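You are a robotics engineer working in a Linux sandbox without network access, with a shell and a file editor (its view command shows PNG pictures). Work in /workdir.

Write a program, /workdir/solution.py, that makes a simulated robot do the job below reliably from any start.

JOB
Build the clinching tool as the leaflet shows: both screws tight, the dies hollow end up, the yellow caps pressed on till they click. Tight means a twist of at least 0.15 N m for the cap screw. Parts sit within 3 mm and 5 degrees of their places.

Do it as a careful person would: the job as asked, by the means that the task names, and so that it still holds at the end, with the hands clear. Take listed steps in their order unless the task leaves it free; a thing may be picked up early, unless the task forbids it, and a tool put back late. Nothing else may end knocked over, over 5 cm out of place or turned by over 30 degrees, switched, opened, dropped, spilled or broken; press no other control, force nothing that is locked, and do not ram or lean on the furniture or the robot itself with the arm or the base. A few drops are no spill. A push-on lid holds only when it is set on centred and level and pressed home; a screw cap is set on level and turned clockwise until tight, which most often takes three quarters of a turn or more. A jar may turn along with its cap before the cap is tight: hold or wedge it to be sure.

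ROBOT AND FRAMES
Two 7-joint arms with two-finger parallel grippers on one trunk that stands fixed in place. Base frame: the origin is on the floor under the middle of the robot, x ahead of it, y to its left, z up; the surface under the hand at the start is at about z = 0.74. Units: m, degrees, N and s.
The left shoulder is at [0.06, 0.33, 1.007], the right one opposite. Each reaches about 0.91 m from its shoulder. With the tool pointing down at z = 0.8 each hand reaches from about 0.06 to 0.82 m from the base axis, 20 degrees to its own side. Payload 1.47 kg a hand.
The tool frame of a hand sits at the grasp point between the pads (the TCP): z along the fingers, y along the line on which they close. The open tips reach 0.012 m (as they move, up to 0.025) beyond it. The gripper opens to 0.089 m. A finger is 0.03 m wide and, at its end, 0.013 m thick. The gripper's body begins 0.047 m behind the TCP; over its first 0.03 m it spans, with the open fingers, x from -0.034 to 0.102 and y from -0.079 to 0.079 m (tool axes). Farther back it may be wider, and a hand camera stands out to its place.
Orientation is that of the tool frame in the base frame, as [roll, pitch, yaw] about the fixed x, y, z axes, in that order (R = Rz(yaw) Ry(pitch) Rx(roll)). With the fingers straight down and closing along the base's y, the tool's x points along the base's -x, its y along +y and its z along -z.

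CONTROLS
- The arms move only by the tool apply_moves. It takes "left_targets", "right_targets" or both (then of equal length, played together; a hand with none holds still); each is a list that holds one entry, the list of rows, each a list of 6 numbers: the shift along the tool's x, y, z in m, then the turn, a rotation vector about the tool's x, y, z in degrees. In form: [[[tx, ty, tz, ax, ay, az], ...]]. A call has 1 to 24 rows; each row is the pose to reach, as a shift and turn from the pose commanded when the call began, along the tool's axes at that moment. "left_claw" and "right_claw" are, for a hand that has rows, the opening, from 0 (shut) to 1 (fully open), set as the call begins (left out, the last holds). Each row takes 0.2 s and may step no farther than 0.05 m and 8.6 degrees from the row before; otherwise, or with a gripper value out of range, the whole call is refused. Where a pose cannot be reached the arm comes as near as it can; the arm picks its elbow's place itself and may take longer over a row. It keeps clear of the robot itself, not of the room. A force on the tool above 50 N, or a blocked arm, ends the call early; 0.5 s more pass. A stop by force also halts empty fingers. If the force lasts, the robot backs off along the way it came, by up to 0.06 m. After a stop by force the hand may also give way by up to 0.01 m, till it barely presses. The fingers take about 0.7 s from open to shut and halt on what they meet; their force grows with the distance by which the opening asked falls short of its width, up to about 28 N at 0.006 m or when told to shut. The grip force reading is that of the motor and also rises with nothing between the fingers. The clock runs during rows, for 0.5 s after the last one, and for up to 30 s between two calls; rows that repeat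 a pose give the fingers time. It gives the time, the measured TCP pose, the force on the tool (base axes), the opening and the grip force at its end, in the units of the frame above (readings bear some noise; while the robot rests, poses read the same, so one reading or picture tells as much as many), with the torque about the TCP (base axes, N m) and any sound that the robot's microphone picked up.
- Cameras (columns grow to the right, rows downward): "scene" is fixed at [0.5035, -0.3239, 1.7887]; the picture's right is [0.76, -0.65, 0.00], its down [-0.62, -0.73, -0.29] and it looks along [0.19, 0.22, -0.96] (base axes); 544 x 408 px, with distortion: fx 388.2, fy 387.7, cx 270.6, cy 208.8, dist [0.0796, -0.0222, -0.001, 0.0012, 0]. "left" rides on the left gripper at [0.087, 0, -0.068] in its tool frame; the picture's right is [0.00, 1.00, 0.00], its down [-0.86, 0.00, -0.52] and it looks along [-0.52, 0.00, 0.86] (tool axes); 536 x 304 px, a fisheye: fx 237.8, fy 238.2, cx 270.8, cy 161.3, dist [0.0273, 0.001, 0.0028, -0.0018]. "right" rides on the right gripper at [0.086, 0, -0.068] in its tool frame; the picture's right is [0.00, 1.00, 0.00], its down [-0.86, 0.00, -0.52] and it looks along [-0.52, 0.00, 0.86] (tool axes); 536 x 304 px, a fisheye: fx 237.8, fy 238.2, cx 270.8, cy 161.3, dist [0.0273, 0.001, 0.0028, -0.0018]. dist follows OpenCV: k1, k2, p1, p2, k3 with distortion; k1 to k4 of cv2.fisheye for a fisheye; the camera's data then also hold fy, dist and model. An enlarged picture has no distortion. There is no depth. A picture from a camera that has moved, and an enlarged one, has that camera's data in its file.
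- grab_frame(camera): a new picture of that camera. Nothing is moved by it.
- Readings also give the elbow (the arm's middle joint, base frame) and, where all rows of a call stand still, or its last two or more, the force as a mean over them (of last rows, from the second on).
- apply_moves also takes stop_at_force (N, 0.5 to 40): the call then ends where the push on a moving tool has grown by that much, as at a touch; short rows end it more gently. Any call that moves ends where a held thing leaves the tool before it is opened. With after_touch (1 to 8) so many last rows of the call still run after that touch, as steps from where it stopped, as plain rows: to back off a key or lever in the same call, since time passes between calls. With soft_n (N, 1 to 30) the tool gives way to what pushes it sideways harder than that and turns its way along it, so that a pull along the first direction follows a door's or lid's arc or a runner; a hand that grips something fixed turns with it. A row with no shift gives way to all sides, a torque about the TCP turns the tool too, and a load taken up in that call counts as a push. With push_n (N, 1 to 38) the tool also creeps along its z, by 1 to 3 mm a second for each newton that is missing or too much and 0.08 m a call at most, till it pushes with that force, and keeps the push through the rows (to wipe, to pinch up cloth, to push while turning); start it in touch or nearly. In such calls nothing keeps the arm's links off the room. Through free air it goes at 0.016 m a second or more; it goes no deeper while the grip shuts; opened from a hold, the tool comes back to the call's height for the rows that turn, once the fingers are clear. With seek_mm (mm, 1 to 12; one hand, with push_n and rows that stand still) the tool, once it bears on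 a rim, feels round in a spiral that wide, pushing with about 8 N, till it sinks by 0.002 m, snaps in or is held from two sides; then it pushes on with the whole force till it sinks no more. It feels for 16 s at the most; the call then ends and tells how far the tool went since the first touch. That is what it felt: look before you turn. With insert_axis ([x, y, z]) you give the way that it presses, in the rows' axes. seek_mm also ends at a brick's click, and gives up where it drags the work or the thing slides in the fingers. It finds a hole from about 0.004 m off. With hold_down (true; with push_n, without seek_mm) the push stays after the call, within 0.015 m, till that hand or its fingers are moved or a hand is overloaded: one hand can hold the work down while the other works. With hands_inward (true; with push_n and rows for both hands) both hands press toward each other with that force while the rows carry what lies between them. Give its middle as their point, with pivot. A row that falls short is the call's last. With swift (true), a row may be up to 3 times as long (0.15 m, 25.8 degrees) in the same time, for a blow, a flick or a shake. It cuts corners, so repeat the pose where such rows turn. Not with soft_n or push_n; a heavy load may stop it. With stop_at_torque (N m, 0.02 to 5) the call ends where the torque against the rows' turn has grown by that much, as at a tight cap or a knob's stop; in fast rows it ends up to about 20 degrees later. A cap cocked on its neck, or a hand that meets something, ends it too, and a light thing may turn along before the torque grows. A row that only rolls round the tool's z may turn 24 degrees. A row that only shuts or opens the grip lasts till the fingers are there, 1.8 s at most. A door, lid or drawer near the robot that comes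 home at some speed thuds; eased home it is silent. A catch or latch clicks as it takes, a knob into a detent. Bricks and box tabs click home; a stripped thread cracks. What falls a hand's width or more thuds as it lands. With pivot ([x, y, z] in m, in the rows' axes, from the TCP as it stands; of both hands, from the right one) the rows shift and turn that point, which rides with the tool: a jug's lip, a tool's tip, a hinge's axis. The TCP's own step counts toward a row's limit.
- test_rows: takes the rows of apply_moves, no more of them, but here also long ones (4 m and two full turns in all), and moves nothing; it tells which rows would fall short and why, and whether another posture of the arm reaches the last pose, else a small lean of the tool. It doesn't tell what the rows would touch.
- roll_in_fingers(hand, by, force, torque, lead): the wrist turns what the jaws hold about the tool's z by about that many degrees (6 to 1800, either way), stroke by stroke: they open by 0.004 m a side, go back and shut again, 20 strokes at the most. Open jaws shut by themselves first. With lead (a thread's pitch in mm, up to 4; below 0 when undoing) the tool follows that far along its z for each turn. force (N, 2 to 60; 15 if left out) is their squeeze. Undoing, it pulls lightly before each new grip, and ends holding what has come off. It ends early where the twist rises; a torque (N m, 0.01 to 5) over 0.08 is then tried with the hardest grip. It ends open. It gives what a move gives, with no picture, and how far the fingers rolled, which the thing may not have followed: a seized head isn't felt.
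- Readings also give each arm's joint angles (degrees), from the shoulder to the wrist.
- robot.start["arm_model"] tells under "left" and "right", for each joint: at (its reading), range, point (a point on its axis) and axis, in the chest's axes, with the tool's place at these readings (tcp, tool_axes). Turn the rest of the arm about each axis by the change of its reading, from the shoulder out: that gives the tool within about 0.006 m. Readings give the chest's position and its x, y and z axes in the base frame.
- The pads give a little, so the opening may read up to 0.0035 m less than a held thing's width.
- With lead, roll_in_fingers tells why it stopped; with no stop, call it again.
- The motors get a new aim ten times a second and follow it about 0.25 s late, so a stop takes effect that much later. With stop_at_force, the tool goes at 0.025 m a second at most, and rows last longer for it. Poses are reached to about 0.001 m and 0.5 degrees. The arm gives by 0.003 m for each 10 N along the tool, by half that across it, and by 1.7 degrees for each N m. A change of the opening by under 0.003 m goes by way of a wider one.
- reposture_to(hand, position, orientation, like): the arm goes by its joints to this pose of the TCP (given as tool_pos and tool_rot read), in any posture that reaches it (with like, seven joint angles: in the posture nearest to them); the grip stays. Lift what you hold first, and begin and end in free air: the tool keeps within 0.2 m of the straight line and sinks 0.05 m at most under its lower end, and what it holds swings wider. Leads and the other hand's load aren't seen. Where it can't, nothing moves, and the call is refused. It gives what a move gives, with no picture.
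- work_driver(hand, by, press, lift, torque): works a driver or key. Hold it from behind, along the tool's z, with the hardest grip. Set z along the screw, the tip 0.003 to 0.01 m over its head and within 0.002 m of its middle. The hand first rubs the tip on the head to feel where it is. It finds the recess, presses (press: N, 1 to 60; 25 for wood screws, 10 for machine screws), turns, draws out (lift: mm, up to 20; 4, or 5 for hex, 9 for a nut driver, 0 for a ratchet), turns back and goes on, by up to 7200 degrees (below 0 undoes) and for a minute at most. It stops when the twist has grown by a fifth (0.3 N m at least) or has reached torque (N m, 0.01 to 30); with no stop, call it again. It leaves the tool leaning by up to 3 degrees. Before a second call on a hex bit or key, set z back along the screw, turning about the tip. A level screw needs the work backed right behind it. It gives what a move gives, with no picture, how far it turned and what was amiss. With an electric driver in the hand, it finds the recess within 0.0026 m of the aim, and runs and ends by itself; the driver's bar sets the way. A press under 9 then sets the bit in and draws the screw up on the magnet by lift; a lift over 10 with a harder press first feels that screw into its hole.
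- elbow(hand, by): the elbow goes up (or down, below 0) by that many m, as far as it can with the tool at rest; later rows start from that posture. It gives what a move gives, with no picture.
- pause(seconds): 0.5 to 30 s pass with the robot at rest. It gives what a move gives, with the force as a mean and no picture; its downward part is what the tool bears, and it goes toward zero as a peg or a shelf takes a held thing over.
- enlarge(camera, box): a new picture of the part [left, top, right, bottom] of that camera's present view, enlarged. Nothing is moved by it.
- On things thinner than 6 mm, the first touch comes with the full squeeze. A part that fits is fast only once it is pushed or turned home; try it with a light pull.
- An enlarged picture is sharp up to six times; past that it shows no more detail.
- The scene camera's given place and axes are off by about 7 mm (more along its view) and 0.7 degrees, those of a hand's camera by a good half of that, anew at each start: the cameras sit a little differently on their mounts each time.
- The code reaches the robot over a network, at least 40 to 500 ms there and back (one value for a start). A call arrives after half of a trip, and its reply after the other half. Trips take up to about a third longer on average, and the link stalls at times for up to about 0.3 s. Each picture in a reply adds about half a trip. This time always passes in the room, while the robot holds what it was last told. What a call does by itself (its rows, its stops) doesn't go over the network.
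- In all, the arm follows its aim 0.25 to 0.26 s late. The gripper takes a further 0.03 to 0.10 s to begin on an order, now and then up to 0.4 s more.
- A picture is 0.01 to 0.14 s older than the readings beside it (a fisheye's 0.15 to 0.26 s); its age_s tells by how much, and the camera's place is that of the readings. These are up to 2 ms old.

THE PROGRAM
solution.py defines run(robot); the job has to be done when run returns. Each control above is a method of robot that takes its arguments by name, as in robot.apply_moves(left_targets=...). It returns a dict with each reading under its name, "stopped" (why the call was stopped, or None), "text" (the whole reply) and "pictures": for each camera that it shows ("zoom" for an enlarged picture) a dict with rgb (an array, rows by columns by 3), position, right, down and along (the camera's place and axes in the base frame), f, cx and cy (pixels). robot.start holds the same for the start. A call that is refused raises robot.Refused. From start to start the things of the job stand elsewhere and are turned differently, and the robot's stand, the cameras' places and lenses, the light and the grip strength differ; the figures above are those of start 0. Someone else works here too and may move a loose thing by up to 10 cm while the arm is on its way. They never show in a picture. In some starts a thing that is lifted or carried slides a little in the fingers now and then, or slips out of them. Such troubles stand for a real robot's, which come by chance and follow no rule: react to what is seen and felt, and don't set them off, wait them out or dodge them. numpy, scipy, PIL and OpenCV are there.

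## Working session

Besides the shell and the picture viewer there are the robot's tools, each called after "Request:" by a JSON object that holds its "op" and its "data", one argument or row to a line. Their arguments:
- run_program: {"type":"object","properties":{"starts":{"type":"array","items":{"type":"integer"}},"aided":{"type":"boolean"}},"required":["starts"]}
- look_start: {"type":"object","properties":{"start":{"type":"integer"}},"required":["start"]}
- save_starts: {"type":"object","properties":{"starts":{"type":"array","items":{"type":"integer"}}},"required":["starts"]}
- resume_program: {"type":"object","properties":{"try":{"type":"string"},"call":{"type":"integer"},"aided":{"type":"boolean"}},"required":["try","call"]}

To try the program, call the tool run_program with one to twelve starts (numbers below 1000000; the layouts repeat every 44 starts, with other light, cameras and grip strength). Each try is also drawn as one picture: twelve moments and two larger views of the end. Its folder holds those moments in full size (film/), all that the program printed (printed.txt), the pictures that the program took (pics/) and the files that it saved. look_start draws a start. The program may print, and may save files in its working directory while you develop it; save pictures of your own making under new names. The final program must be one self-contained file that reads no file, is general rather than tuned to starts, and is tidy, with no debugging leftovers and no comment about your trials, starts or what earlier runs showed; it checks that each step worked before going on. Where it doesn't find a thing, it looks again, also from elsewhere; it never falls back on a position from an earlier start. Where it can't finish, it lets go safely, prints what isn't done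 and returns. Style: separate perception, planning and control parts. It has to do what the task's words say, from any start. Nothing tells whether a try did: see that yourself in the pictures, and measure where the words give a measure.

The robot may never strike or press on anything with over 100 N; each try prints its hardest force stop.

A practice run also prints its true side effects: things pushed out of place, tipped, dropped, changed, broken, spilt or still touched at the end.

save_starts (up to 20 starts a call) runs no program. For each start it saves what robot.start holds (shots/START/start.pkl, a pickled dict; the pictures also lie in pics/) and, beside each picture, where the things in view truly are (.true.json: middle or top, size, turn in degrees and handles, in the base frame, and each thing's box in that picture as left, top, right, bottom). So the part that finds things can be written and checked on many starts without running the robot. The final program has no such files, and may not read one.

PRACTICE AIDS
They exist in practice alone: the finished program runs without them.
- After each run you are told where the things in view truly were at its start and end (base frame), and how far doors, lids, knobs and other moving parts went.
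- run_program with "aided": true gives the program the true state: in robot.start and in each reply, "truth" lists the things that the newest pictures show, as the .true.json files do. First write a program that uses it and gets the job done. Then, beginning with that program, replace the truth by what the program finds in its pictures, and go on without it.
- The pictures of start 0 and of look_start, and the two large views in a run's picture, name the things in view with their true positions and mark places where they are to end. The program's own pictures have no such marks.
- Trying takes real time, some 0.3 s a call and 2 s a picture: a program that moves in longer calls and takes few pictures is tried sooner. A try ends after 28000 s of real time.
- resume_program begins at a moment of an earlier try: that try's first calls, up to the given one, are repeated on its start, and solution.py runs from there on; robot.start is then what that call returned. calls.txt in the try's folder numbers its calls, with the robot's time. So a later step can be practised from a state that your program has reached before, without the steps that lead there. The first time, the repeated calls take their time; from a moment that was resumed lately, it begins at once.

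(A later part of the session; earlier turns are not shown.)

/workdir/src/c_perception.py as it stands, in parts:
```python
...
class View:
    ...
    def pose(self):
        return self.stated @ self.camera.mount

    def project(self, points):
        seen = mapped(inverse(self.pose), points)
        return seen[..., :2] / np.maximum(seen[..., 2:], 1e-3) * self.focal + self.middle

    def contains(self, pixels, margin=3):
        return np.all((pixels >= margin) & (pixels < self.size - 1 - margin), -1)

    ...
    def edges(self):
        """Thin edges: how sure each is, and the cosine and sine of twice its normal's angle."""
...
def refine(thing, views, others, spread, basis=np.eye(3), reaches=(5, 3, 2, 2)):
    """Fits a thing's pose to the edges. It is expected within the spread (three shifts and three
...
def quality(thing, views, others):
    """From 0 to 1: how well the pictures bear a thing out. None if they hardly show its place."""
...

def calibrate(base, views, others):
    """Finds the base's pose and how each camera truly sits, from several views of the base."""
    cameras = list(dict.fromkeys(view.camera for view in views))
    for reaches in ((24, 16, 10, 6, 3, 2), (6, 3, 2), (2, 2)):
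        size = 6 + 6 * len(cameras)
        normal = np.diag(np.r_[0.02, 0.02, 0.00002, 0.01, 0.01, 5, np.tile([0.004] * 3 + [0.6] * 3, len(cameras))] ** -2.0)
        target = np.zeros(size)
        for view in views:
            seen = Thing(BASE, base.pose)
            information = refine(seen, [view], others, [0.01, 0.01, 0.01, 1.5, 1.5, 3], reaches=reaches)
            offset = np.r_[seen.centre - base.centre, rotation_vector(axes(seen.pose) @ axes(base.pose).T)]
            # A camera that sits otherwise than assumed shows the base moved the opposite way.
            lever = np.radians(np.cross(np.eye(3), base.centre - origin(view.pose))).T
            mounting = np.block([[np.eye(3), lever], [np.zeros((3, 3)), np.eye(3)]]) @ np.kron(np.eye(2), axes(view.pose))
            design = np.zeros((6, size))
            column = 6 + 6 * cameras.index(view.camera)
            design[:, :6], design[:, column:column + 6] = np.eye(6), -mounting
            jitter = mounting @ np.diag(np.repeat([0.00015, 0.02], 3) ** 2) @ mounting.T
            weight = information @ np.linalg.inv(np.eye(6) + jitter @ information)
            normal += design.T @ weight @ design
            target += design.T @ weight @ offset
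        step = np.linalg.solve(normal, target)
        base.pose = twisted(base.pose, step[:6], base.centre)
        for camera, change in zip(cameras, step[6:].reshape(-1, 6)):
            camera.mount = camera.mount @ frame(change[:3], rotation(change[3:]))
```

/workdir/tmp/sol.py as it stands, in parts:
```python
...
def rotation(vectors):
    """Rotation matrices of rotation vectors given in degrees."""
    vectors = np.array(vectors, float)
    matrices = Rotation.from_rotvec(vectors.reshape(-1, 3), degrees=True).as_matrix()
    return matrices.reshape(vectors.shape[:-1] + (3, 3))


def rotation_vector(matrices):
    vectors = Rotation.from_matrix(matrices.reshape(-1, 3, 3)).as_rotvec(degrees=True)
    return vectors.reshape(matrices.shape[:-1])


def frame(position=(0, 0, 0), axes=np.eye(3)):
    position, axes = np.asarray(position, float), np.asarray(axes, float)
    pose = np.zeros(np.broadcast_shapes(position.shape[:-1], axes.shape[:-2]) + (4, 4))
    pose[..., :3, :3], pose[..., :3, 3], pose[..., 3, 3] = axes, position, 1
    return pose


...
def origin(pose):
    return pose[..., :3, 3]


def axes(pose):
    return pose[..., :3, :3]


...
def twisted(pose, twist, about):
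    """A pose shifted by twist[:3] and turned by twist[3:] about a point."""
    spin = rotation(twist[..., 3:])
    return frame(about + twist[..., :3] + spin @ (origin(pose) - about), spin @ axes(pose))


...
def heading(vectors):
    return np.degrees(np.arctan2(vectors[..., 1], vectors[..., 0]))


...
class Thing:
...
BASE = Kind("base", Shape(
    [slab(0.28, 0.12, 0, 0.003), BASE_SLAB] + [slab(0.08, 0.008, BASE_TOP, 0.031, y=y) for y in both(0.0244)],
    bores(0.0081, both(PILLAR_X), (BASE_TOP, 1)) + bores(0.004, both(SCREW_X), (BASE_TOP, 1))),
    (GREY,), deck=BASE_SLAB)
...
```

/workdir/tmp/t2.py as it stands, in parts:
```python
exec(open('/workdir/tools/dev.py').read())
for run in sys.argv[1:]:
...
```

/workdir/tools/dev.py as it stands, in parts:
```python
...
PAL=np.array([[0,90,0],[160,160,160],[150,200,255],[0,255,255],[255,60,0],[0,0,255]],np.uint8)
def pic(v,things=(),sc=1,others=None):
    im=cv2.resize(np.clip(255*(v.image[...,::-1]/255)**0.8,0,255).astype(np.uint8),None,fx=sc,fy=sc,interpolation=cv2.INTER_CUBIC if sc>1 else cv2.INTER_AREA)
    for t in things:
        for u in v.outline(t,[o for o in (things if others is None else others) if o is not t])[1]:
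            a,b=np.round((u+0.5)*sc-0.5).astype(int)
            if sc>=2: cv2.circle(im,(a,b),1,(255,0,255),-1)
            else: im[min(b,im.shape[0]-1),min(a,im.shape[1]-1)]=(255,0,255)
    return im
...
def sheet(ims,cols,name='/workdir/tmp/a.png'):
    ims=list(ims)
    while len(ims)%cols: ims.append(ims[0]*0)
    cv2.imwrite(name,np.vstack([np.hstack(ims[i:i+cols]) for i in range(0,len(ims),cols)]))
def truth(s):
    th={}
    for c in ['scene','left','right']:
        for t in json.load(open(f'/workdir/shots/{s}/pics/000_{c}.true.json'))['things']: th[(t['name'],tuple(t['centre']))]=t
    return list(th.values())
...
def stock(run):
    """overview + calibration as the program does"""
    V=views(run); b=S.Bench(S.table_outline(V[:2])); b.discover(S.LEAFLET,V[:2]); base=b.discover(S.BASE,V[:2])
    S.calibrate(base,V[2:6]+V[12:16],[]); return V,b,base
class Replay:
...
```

```bash
cd /workdir; python3 - <<'E'
s=open('src/c_perception.py').read()
a=s.index('def calibrate(')
s=s[:a]+'''def calibrate(base, views, others, passes):
    """Finds the base's pose and how each camera truly sits, from views of the base from several places."""
    cameras = list(dict.fromkeys(view.camera for view in views))
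    prior = np.diag(np.r_[0.02, 0.02, 0.00002, 0.01, 0.01, 5, np.tile([0.004] * 3 + [0.4] * 3, len(cameras))] ** -2.0)
    for reaches in passes:
        mounts = [np.r_[origin(camera.mount), rotation_vector(axes(camera.mount))] for camera in cameras]
        normal, target = prior.copy(), -prior @ np.concatenate([np.zeros(6), *mounts])
        for view in views:
            seen = Thing(BASE, base.pose)
            information = refine(seen, [view], others, [0.01, 0.01, 0.01, 1.5, 1.5, 3], reaches=reaches)
            if (quality(seen, [view], others) or 0) < 0.45:
                continue
            offset = np.r_[seen.centre - base.centre, rotation_vector(axes(seen.pose) @ axes(base.pose).T)]
            # A camera that sits otherwise than assumed shows the base moved the opposite way.
            lever = np.radians(np.cross(np.eye(3), base.centre - origin(view.pose))).T
            mounting = np.block([[np.eye(3), lever], [np.zeros((3, 3)), np.eye(3)]]) @ np.kron(np.eye(2), axes(view.pose))
            design = np.zeros((6, len(prior)))
            column = 6 + 6 * cameras.index(view.camera)
            design[:, :6], design[:, column:column + 6] = np.eye(6), -mounting
            jitter = mounting @ np.diag(np.repeat([0.00015, 0.02], 3) ** 2) @ mounting.T
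            weight = information @ np.linalg.inv(np.eye(6) + jitter @ information)
            normal += design.T @ weight @ design
            target += design.T @ weight @ offset
        step = np.linalg.solve(normal, target)
        base.pose = twisted(base.pose, step[:6], base.centre)
        for camera, change in zip(cameras, step[6:].reshape(-1, 6)):
            camera.mount = camera.mount @ frame(change[:3], rotation(change[3:]))


'''
open('src/c_perception.py','w').write(s)
s=open('tools/dev.py').read()
s=s.replace("S.calibrate(base,V[2:6]+V[12:16],[]); return","S.calibrate(base,[v for v in V[2:22] if v.contains(v.project(base.centre))],[],[(24,16,10,6,3,2),(10,6,3,2),(3,2,2)]); return")
open('tools/dev.py','w').write(s)
E
cat > tmp/t1.py <<'E'
exec(open('/workdir/tools/dev.py').read())
ims=[]
for s in(0,13,1,7):
    V,b,base=stock('016_start%d'%s)
    print(S.origin(base.pose),S.heading(base.pose[:3,0]).round(2),{v.h:(S.origin(v.camera.mount)*1000).round(1).tolist()+S.rotation_vector(S.axes(v.camera.mount)).round(2).tolist() for v in V})
    print([round(float(S.quality(base,[v],[]) or 0),2) for v in V[2:22]])
    for x in [x for x in truth(s) if 'pillar' in x['name']][:1]+[x for x in truth(s) if 'screw' in x['name']][:1]:
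        c=np.array(x['centre']); vs=sorted(V[6:12],key=lambda v:np.linalg.norm(v.project(c)-268))[:2]
        for v in vs:
            u=v.project(c); r=60 if 'pillar' in x['name'] else 30; M=np.array([[110/r,0,110-u[0]*110/r],[0,110/r,110-u[1]*110/r]])
            e=np.uint8(v.edges[...,0]*255)
            ims+=[cv2.warpAffine(a,M,(220,220),flags=cv2.INTER_NEAREST) for a in (pic(v),np.maximum(PAL[v.labels]//2,np.dstack([e*0,e*0,e])))]
sheet(ims,8)
E
python3 tmp/t1.py
```

```text
[ 0.7201 -0.1503  0.74  ] 89.98 {'left': [-3.5, 2.6, 0.3, -0.49, -0.26, -0.36], 'right': [-4.0, -0.2, -1.2, -0.17, -0.05, 0.3]}
[0.96, 0.93, 0.87, 0.91, 0.92, 0.88, 0.0, 0.87, 0.0, 0.0, 0.66, 0.94, 0.83, 0.86, 0.87, 0.85, 0.84, 0.91, 0.0, 0.0]
[0.42   0.0497 0.74  ] 89.98 {'left': [-0.5, -5.9, 2.4, -0.03, -0.05, 0.46], 'right': [-0.3, 1.9, 0.7, 0.25, -0.01, -0.64]}
[0.93, 0.91, 0.97, 0.93, 0.97, 0.85, 0.86, 0.85, 0.0, 0.0, 0.89, 0.91, 0.93, 0.88, 0.93, 0.89, 0.82, 0.91, 0.79, 0.0]
[0.4697 0.1    0.74  ] 89.96 {'left': [3.2, -0.0, -1.0, -0.49, 0.21, 0.31], 'right': [0.9, -2.5, -7.8, 0.16, 0.34, -0.42]}
[0.83, 0.84, 0.87, 0.85, 0.81, 0.89, 0.94, 0.94, 0.0, 0.0, 0.84, 0.86, 0.79, 0.78, 0.81, 0.82, 0.62, 0.74, 0.0, 0.0]
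[0.4696 0.1002 0.74  ] 89.96 {'left': [-1.7, -1.1, -6.6, -0.1, 0.36, -0.17], 'right': [0.4, -3.5, -4.1, -0.29, -0.12, 0.4]}
[0.93, 0.96, 0.96, 0.89, 0.92, 0.86, 0.82, 0.87, 0.0, 0.0, 0.92, 0.93, 0.94, 0.95, 0.98, 0.89, 0.79, 0.91, 0.75, 0.0]
```

View /workdir/tmp/a.png

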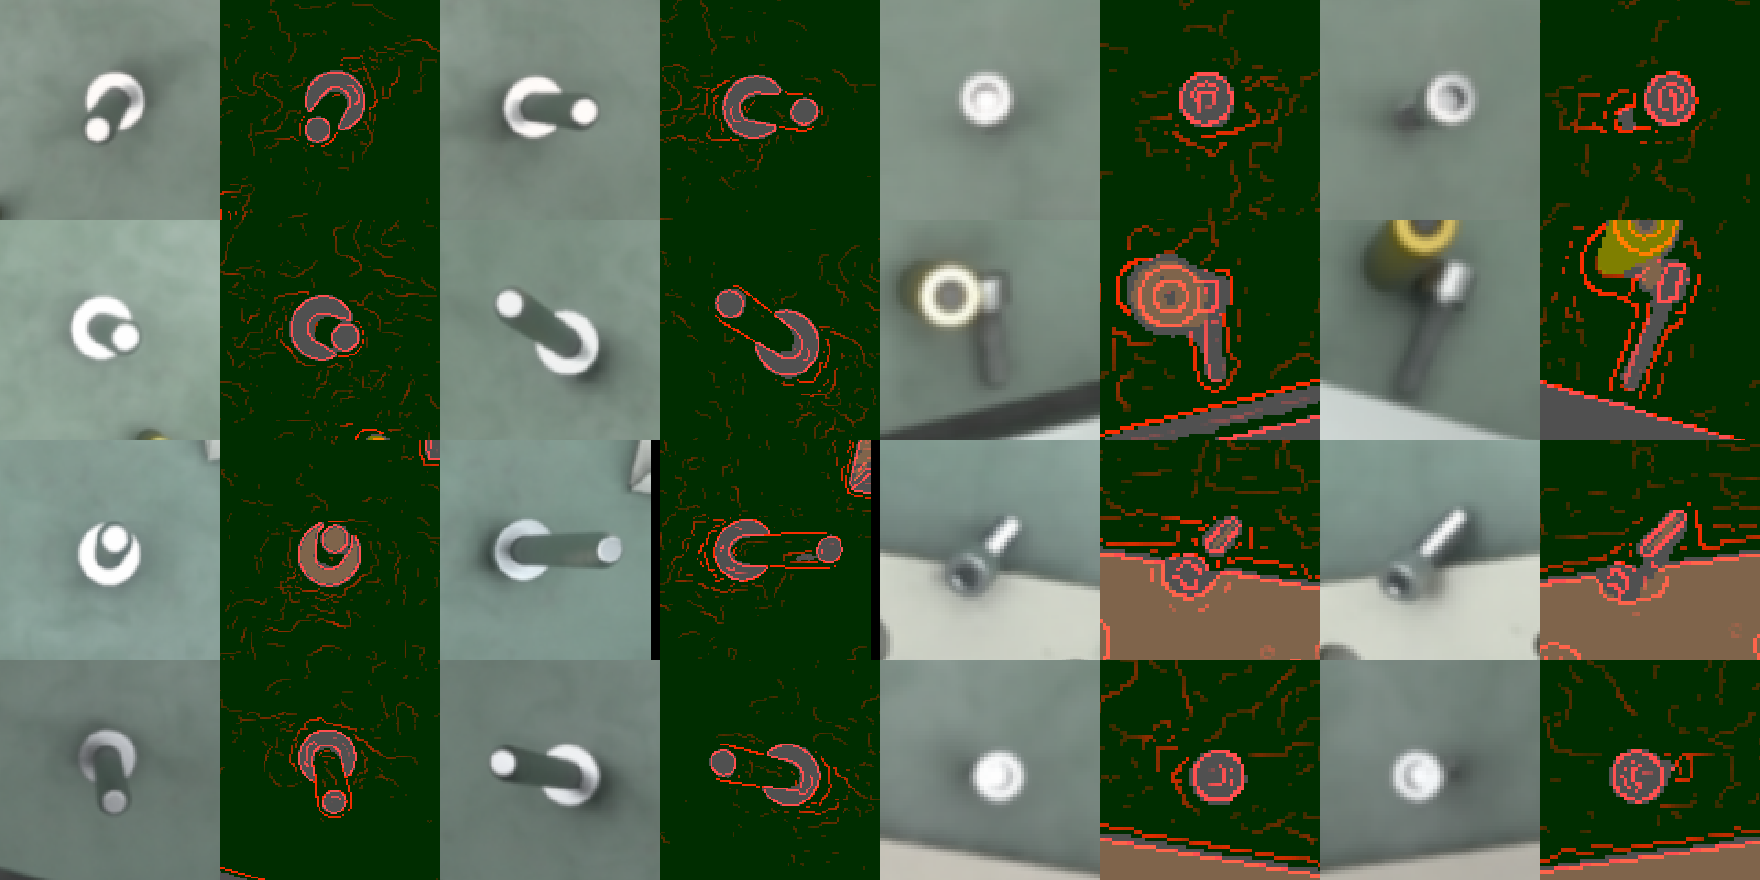

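```bash
cd /workdir; ls; wc -l src/*.py tools/*; cat src/a_geometry.py src/b_models.py
```

```text
__pycache__
pics
runs
shots
solution.py
src
start0
tmp
tools
  252 src/a_geometry.py
  167 src/b_models.py
  357 src/c_perception.py
   79 src/d_bench.py
  314 src/e_planning.py
  163 src/f_arm.py
  107 src/g_job.py
    2 src/h_run.py
    4 tools/build.sh
   81 tools/dev.py
   32 tools/dimfit.py
   83 tools/explib.py
  152 tools/meas.py
   12 tools/montage.py
   15 tools/tab.py
   26 tools/tail.py
 1846 total
"""Builds the clinching tool with two arms and their hand cameras.

The file has five parts: geometry, models of the things, perception, planning and control.
Lengths are in metres and angles in degrees. A pose is a 4 x 4 matrix in the base frame, and
most functions also take stacks of poses.
"""
import re
from dataclasses import dataclass, field
from functools import cached_property, lru_cache

import cv2
import numpy as np
from scipy.spatial import cKDTree
from scipy.spatial.transform import Rotation

# ======================================================================================
# Geometry
# ======================================================================================

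UP = np.array([0.0, 0.0, 1.0])


def rotation(vectors):
    """Rotation matrices of rotation vectors given in degrees."""
    vectors = np.array(vectors, float)
    matrices = Rotation.from_rotvec(vectors.reshape(-1, 3), degrees=True).as_matrix()
    return matrices.reshape(vectors.shape[:-1] + (3, 3))


def rotation_vector(matrices):
    vectors = Rotation.from_matrix(matrices.reshape(-1, 3, 3)).as_rotvec(degrees=True)
    return vectors.reshape(matrices.shape[:-1])


def frame(position=(0, 0, 0), axes=np.eye(3)):
    position, axes = np.asarray(position, float), np.asarray(axes, float)
    pose = np.zeros(np.broadcast_shapes(position.shape[:-1], axes.shape[:-2]) + (4, 4))
    pose[..., :3, :3], pose[..., :3, 3], pose[..., 3, 3] = axes, position, 1
    return pose


def turn(axis, degrees):
    """Poses that only turn about 'x', 'y' or 'z'."""
    return frame(axes=rotation(np.multiply.outer(degrees, np.eye(3)["xyz".index(axis)])))


def origin(pose):
    return pose[..., :3, 3]


def axes(pose):
    return pose[..., :3, :3]


def z_axis(pose):
    return pose[..., :3, 2]


def inverse(pose):
    back = axes(pose).swapaxes(-1, -2)
    return frame(-(back @ origin(pose)[..., None])[..., 0], back)


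def mapped(pose, points):
    """Points given in a pose's own axes, in the frame that the pose is given in."""
    points = np.asarray(points, float)
    if points.ndim == 1:
        return axes(pose) @ points + origin(pose)
    return points @ axes(pose).swapaxes(-1, -2) + origin(pose)[..., None, :]


def shifted(pose, shift):
    return frame(origin(pose) + shift, axes(pose))


def twisted(pose, twist, about):
    """A pose shifted by twist[:3] and turned by twist[3:] about a point."""
    spin = rotation(twist[..., 3:])
    return frame(about + twist[..., :3] + spin @ (origin(pose) - about), spin @ axes(pose))


def unit(vectors):
    return vectors / (np.linalg.norm(vectors, axis=-1, keepdims=True) + 1e-12)


def angle(a, b):
    return np.degrees(np.arccos(np.clip(np.sum(unit(a) * unit(b), -1), -1, 1)))


def swing(a, b):
    """Rotation vectors of the shortest turns that take direction a to direction b."""
    return unit(np.cross(a, b)) * angle(a, b)[..., None]


def heading(vectors):
    return np.degrees(np.arctan2(vectors[..., 1], vectors[..., 0]))


def wrapped(degrees):
    return (degrees + 180) % 360 - 180


def ticks(length, spacing, least=1):
    """Evenly spread fractions of a length, about a spacing apart."""
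    count = max(least, round(length / spacing))
    return (np.arange(count) + 0.5) / count


def circle(radius, spacing):
    """Unit vectors round the z axis."""
    phase = 2 * np.pi * ticks(2 * np.pi * radius, spacing, 14)
    return np.stack([np.cos(phase), np.sin(phase), 0 * phase], 1)


def rows_of(*columns):
    """Samples as one array of (sample, quantity, xyz)."""
    return np.stack(np.broadcast_arrays(*columns), 1)


class Box:
    """A solid between two corners, optionally moved as a whole."""

    def __init__(self, low, high, pose=frame()):
        self.half = np.abs(np.subtract(high, low)) / 2
        self.pose = pose @ frame(np.add(low, high) / 2)
        self.back = inverse(self.pose)
        signs = np.array([[x, y, z] for x in (-1, 1) for y in (-1, 1) for z in (-1, 1)])
        self.hull = mapped(self.pose, signs * self.half)

    def _placed(self, samples):
        samples = np.concatenate(samples) @ axes(self.pose).T
        samples[:, 0] += origin(self.pose)
        return samples

    def creases(self, spacing):
        """Samples of the edges: place, direction and the normals of the two faces."""
        samples = []
        for i in range(3):
            along, first, second = np.roll(np.eye(3), -i, 0)
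            run = np.outer(2 * ticks(2 * self.half[i], spacing) - 1, along)
            samples += [rows_of((run + a + b) * self.half, along, a, b)
                        for a in (first, -first) for b in (second, -second)]
        return self._placed(samples)

    def skin(self, spacing):
        """Samples of the faces: place and normal."""
        samples = []
        for i in range(3):
            normal, first, second = np.roll(np.eye(3), -i, 0)
            u, v = np.meshgrid(*(2 * ticks(2 * self.half @ side, spacing) - 1 for side in (first, second)))
            sheet = np.outer(u, first) + np.outer(v, second)
            samples += [rows_of((sheet + n) * self.half, n) for n in (normal, -normal)]
        return self._placed(samples)

    def distance(self, points):
        beyond = np.abs(mapped(self.back, points)) - self.half
        return np.linalg.norm(np.maximum(beyond, 0), axis=-1) + np.minimum(beyond.max(-1), 0)

    def crossing(self, points, eye, shrink):
        """Where the lines from the points to the eye enter and leave the solid."""
        points = mapped(self.back, points)
        rays = mapped(self.back, eye) - points + 1e-12
        ends = (np.array([[[-1]], [[1]]]) * (self.half - shrink) - points) / rays
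        return ends.min(0).max(1), ends.max(0).min(1)


class Cylinder:
    """A solid round a line that is parallel to z."""

    def __init__(self, radius, bottom, top, x=0.0):
        self.radius, self.bottom, self.top = radius, bottom, top
        self.foot = np.array([x, 0.0, 0.0])
        self.hull = np.concatenate([self._ring(z, circle(radius, 0.006)) for z in (bottom, top)])

    def _ring(self, z, outward):
        return self.foot + z * UP + self.radius * outward

    def _heights(self, spacing):
        return self.bottom + (self.top - self.bottom) * ticks(self.top - self.bottom, spacing)

    def creases(self, spacing):
        out = circle(self.radius, spacing)
        return np.concatenate([rows_of(self._ring(z, out), np.cross(UP, out), out, face)
                               for z, face in ((self.bottom, -UP), (self.top, UP))])

    def flanks(self, spacing):
        """Points of the axis, each with a signed radius: the side on which its outline lies."""
        return [[*(self.foot + z * UP), side * self.radius] for z in self._heights(spacing) for side in (-1, 1)]

    def skin(self, spacing):
        out = circle(self.radius, spacing)
        wall = [rows_of(self._ring(z, out), out) for z in self._heights(spacing)]
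        ends = [rows_of(self._ring(z, 0.8 * out), face) for z, face in ((self.bottom, -UP), (self.top, UP))]
        return np.concatenate(wall + ends)

    def crossing(self, points, eye, shrink):
        rays = eye - points + 1e-12
        flat, off = rays[:, :2], (points - self.foot)[:, :2]
        a, b = np.sum(flat * flat, 1), np.sum(flat * off, 1)
        root = np.sqrt(np.maximum(b * b - a * (np.sum(off * off, 1) - (self.radius - shrink) ** 2), 0))
        ends = (np.array([[self.bottom + shrink], [self.top - shrink]]) - points[:, 2]) / rays[:, 2]
        return np.maximum((-b - root) / a, ends.min(0)), np.minimum((-b + root) / a, ends.max(0))


class Shape:
    """Solids, and the rims of holes in them: (radius, x, z, +1 if it opens upward or -1)."""

    def __init__(self, solids, rims=()):
        self.solids = solids
        self.hull = np.concatenate([solid.hull for solid in solids])
        self.centre = (self.hull.min(0) + self.hull.max(0)) / 2
        self.radius = np.linalg.norm(self.hull - self.centre, axis=1).max()
        spacing = max(self.radius / 20, 0.0015)
        creases = [solid.creases(spacing) for solid in solids]
        for radius, x, z, facing in rims:
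            out = circle(radius, spacing)
            creases.append(rows_of([x, 0, z] + radius * out, np.cross(UP, out), facing * UP, facing * UP))
        self.creases = np.concatenate(creases)
        flanks = [row for solid in solids if isinstance(solid, Cylinder) for row in solid.flanks(spacing)]
        self.flanks = np.reshape(flanks, (-1, 4))
        self._spacing = max(self.radius / 18, 0.003)

    @cached_property
    def skin(self):
        return np.concatenate([solid.skin(self._spacing) for solid in self.solids])

    @cached_property
    def cloud(self):
        """Points all over the surface, for keeping clear of it."""
        return np.concatenate([self.skin[:, 0]] + [s.creases(self._spacing)[:, 0] for s in self.solids])

    def outline(self, eyes, every=1):
        """The edges as seen from each eye: places, directions and whether they face it."""
        creases, flanks = self.creases[::every], self.flanks[::every]
        facing = [eyes @ creases[:, k].T > np.sum(creases[:, k] * creases[:, 0], 1) for k in (2, 3)]
        toward = (eyes[:, None] - flanks[:, :3]) * [1, 1, 0]
        reach = np.linalg.norm(toward, axis=-1, keepdims=True) + 1e-9
        sine = np.minimum(np.abs(flanks[:, 3:]) / reach, 1)
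        aside = toward[..., [1, 0, 2]] * [-1, 1, 0] * np.sqrt(1 - sine ** 2) * np.sign(flanks[:, 3:])
        sides = flanks[:, :3] + (toward * sine + aside) * np.abs(flanks[:, 3:]) / reach
        points = np.concatenate([np.broadcast_to(creases[:, 0], (len(eyes), len(creases), 3)), sides], 1)
        directions = np.concatenate([creases[:, 1], np.tile(UP, (len(flanks), 1))])
        return points, directions, np.concatenate([facing[0] | facing[1], sine[..., 0] < 0.7], 1)

    def hides(self, points, eye):
        hidden = np.zeros(len(points), bool)
        for solid in self.solids:
            enter, leave = solid.crossing(points, eye, 0.0002)
            hidden |= (leave > np.maximum(enter, 0) + 1e-9) & (enter < 1)
        return hidden


# ======================================================================================
# Models of the things
# ======================================================================================

TABLE, GREY, BEIGE, YELLOW, BLUE, RED = range(6)
TABLE_HEIGHT = 0.74


def slab(length, width, bottom, top, x=0.0, y=0.0):
    return Box((x - length / 2, y - width / 2, bottom), (x + length / 2, y + width / 2, top))


def bores(radius, xs, *faces):
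    return [(radius, x, z, facing) for x in xs for z, facing in faces]


def both(x):
    return -x, x


@dataclass(eq=False)
class Hold:
    """A stretch along the z of any of the frames, on which pads that close along its y can bear."""
    width: float
    bottom: float
    top: float
    frames: np.ndarray = field(default_factory=lambda: frame()[None])
    flat: bool = False


@dataclass(eq=False)
class Kind:
    """A sort of thing. Its own z points up as it sits in the finished tool."""
    name: str
    shape: Shape
    colours: tuple
    period: int = 180           # the turn about its own z that leaves it the same; 0 if it is round
    count: int = 1
    deck: Box = None            # the solid on whose top other things may come to lie
    rolls: tuple = (0,)         # the turns about its own x at which it can rest
    stages: tuple = ()          # and those at which it may be set down for a new grip
    holds: tuple = ()           # none if it is fixed to the bench
    weight: float = 0.0
    balance: float = 0.0        # the height of its centre of gravity


@dataclass(eq=False)
class Thing:
    kind: Kind
    pose: np.ndarray
    fitted: bool = False        # it is in its place in the tool

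    @property
    def centre(self):
        return mapped(self.pose, self.kind.shape.centre)

    @property
    def hull(self):
        return mapped(self.pose, self.kind.shape.hull)

    @property
    def loose(self):
        return bool(self.kind.holds) and not self.fitted


BASE_TOP, BLOCK_TOP = 0.025, 0.043
SCREW_X, DIE_X, PILLAR_X = 0.040, 0.014, 0.084
THREAD_PITCH, THREAD_DEPTH, HEAD_HEIGHT = 0.00125, 0.0057, 0.008

BASE_SLAB, BLOCK_SLAB, PLATE_SLAB = slab(0.23, 0.11, 0.003, BASE_TOP), slab(0.108, 0.04, 0, 0.018), slab(0.208, 0.044, 0, 0.016)
RACK_SLAB = slab(0.24, 0.05, 0.003, 0.018)

BASE = Kind("base", Shape(
    [slab(0.28, 0.12, 0, 0.003), BASE_SLAB] + [slab(0.08, 0.008, BASE_TOP, 0.031, y=y) for y in both(0.0244)],
    bores(0.0081, both(PILLAR_X), (BASE_TOP, 1)) + bores(0.004, both(SCREW_X), (BASE_TOP, 1))),
    (GREY,), deck=BASE_SLAB)
LEAFLET = Kind("leaflet", Shape(
    [slab(0.42, 0.19, 0, 0.003),
     Box((-0.21, 0, 0), (0.21, 0.003, 0.305), frame((0, -0.0965, 0.0015)) @ turn("x", -30))]),
    (BEIGE, GREY), period=360)
RACK = Kind("rack", Shape([slab(0.272, 0.046, 0, 0.003), RACK_SLAB]), (BEIGE,), deck=RACK_SLAB)
REST = Kind("rest", Shape([slab(0.149, 0.069, 0, 0.0037)] + [slab(0.0155, 0.0655, 0.0037, 0.0256, x) for x in both(0.056)]),
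            (BEIGE,))
HOLDER = Kind("key holder", Shape([slab(0.0635, 0.0353, 0, 0.003), slab(0.0318, 0.0318, 0.003, 0.0495)],
                                  bores(0.0042, [0], (0.0495, 1))), (BEIGE,))

KEY = Kind("hex key", Shape([Cylinder(0.0032, 0, 0.1175), slab(0.082, 0.017, 0.1175, 0.1325)]), (RED,),
           rolls=(0, 87), holds=(Hold(0.018, 0.118, 0.133, flat=True), Hold(0.006, 0.05, 0.1, turn("z", [90]))),
           weight=1.0, balance=0.1)
BLOCK = Kind("die block", Shape(
    [BLOCK_SLAB], bores(0.0044, both(SCREW_X), (0, -1), (0.018, 1)) + bores(0.0083, both(DIE_X), (0, -1), (0.018, 1))),
    (GREY,), deck=BLOCK_SLAB, rolls=(0, 90), stages=(0, 45), weight=4.9, balance=0.009,
    holds=(Hold(0.04, 0, 0.018, flat=True), Hold(0.018, -0.02, 0.02, frame(0.009 * UP) @ turn("x", [90, -90]), flat=True)))
SCREW = Kind("cap screw", Shape([Cylinder(0.0038, 0, 0.024), Cylinder(0.0065, 0.024, 0.032)], bores(0.0036, [0], (0.032, 1))),
             (GREY,), 0, 2, rolls=(0, 35, 83, 180), stages=(0, 83), holds=(Hold(0.013, 0.024, 0.032),),
             weight=0.15, balance=0.02)
DIE = Kind("die", Shape([Cylinder(0.008, 0, 0.03)], bores(0.0045, [0], (0.03, 1))),
           (YELLOW, BEIGE), 0, 2, rolls=(0, 90, 180), stages=(0, 90), holds=(Hold(0.016, 0, 0.03),),
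           weight=0.5, balance=0.015)
PILLAR = Kind("pillar", Shape([Cylinder(0.008, 0, 0.02), Cylinder(0.016, 0.02, 0.025), Cylinder(0.008, 0.025, 0.0965),
                               Cylinder(0.005, 0.103, 0.104)]),
              (GREY,), 0, 2, rolls=(0, 96), stages=(0, 96), holds=(Hold(0.016, 0.026, 0.096),),
              weight=2.0, balance=0.045)
SPRING = Kind("spring", Shape([Cylinder(0.0155, 0, 0.044)], bores(0.0086, [0], (0, -1), (0.044, 1))),
              (BLUE,), 0, 2, rolls=(0, 90), stages=(0, 90), holds=(Hold(0.031, 0, 0.044),),
              weight=0.5, balance=0.022)
PLATE = Kind("punch plate", Shape(
    [PLATE_SLAB, Cylinder(0.011, 0.016, 0.046)]
    + [Cylinder(0.0053, -0.006, 0, x) for x in both(DIE_X)] + [Cylinder(0.0025, -0.014, -0.006, x) for x in both(DIE_X)],
    bores(0.0085, both(PILLAR_X), (0, -1), (0.016, 1))),
    (GREY,), deck=PLATE_SLAB, rolls=(0, 36, 90, 111, 180), stages=(36, 150), weight=4.6, balance=0.011,
    holds=(Hold(0.044, 0, 0.016, flat=True), Hold(0.022, 0.016, 0.046, turn("z", np.arange(0, 180, 30)))))
CAP = Kind("yellow cap", Shape([Cylinder(0.013, 0, 0.0195)], bores(0.008, [0], (0, -1))),
           (YELLOW,), 0, 2, rolls=(0, 90, 180), stages=(0, 90), holds=(Hold(0.026, 0, 0.0195),),
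           weight=0.1, balance=0.011)

# Large and plainly coloured things come first, so that they explain their pixels away.
KINDS = RACK, REST, KEY, HOLDER, PLATE, BLOCK, SPRING, PILLAR, CAP, DIE, SCREW


@dataclass(eq=False)
class Step:
    """One picture of the leaflet: where a kind goes, in the axes of the base."""
    kind: Kind
    xs: tuple
    height: float               # of the part's own origin when it has been put in
    entry: float                # how far above that it first meets what guides it
    push: float                 # the force that takes it home
    slack: float = 0.0          # it may be let go this far short, and drops the rest


STEPS = (
    Step(BLOCK, (0,), BASE_TOP, 0.006, 6),
    Step(SCREW, both(SCREW_X), BLOCK_TOP - 0.024 + THREAD_DEPTH, 0.0183, 5, slack=0.013),
    Step(DIE, both(DIE_X), BASE_TOP, 0.018, 12),
    Step(PILLAR, both(PILLAR_X), BASE_TOP - 0.02, 0.02, 12),
    Step(SPRING, both(PILLAR_X), 0.03, 0.079, 5, slack=0.02),
    Step(PLATE, (0,), 0.074, 0.035, 6),
    Step(CAP, both(PILLAR_X), 0.094, 0.015, 14))


# The gripper, in the tool's axes.
FULL_GAP, PAD_WIDTH, PAD_LENGTH = 0.0889, 0.03, 0.04
CAMERA_PLACE = np.array([0.0865, 0.0, -0.0678])


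def fingertip(gap):
    """How far the tips reach beyond the TCP at an opening."""
    return np.sqrt(0.055 ** 2 - (gap / 2 - 0.0089) ** 2) - 0.03


@lru_cache(maxsize=None)
def gripper(gap):
    half, tip = gap / 2, fingertip(gap)
    fingers = [Box((-0.015, s * half, tip - PAD_LENGTH), (0.015, s * (half + 0.013), tip)) for s in both(1)]
    knuckles = [Box((-0.016, s * half, -0.047), (0.016, s * (half + 0.033), tip - PAD_LENGTH)) for s in both(1)]
    body = [slab(0.072, 0.11, -0.16, -0.047), slab(0.016, 0.162, -0.09, -0.045), slab(0.09, 0.09, -0.3, -0.16),
            slab(0.057, 0.04, -0.122, -0.08, x=-0.0285)]
    camera = [slab(0.085, 0.036, -0.13, -0.06, x=0.0725)]
    return fingers + knuckles + body + camera


@lru_cache(maxsize=None)
def gripper_in_view(gap):
    return Kind("gripper", Shape(gripper(gap)[:6]), (GREY,))
```

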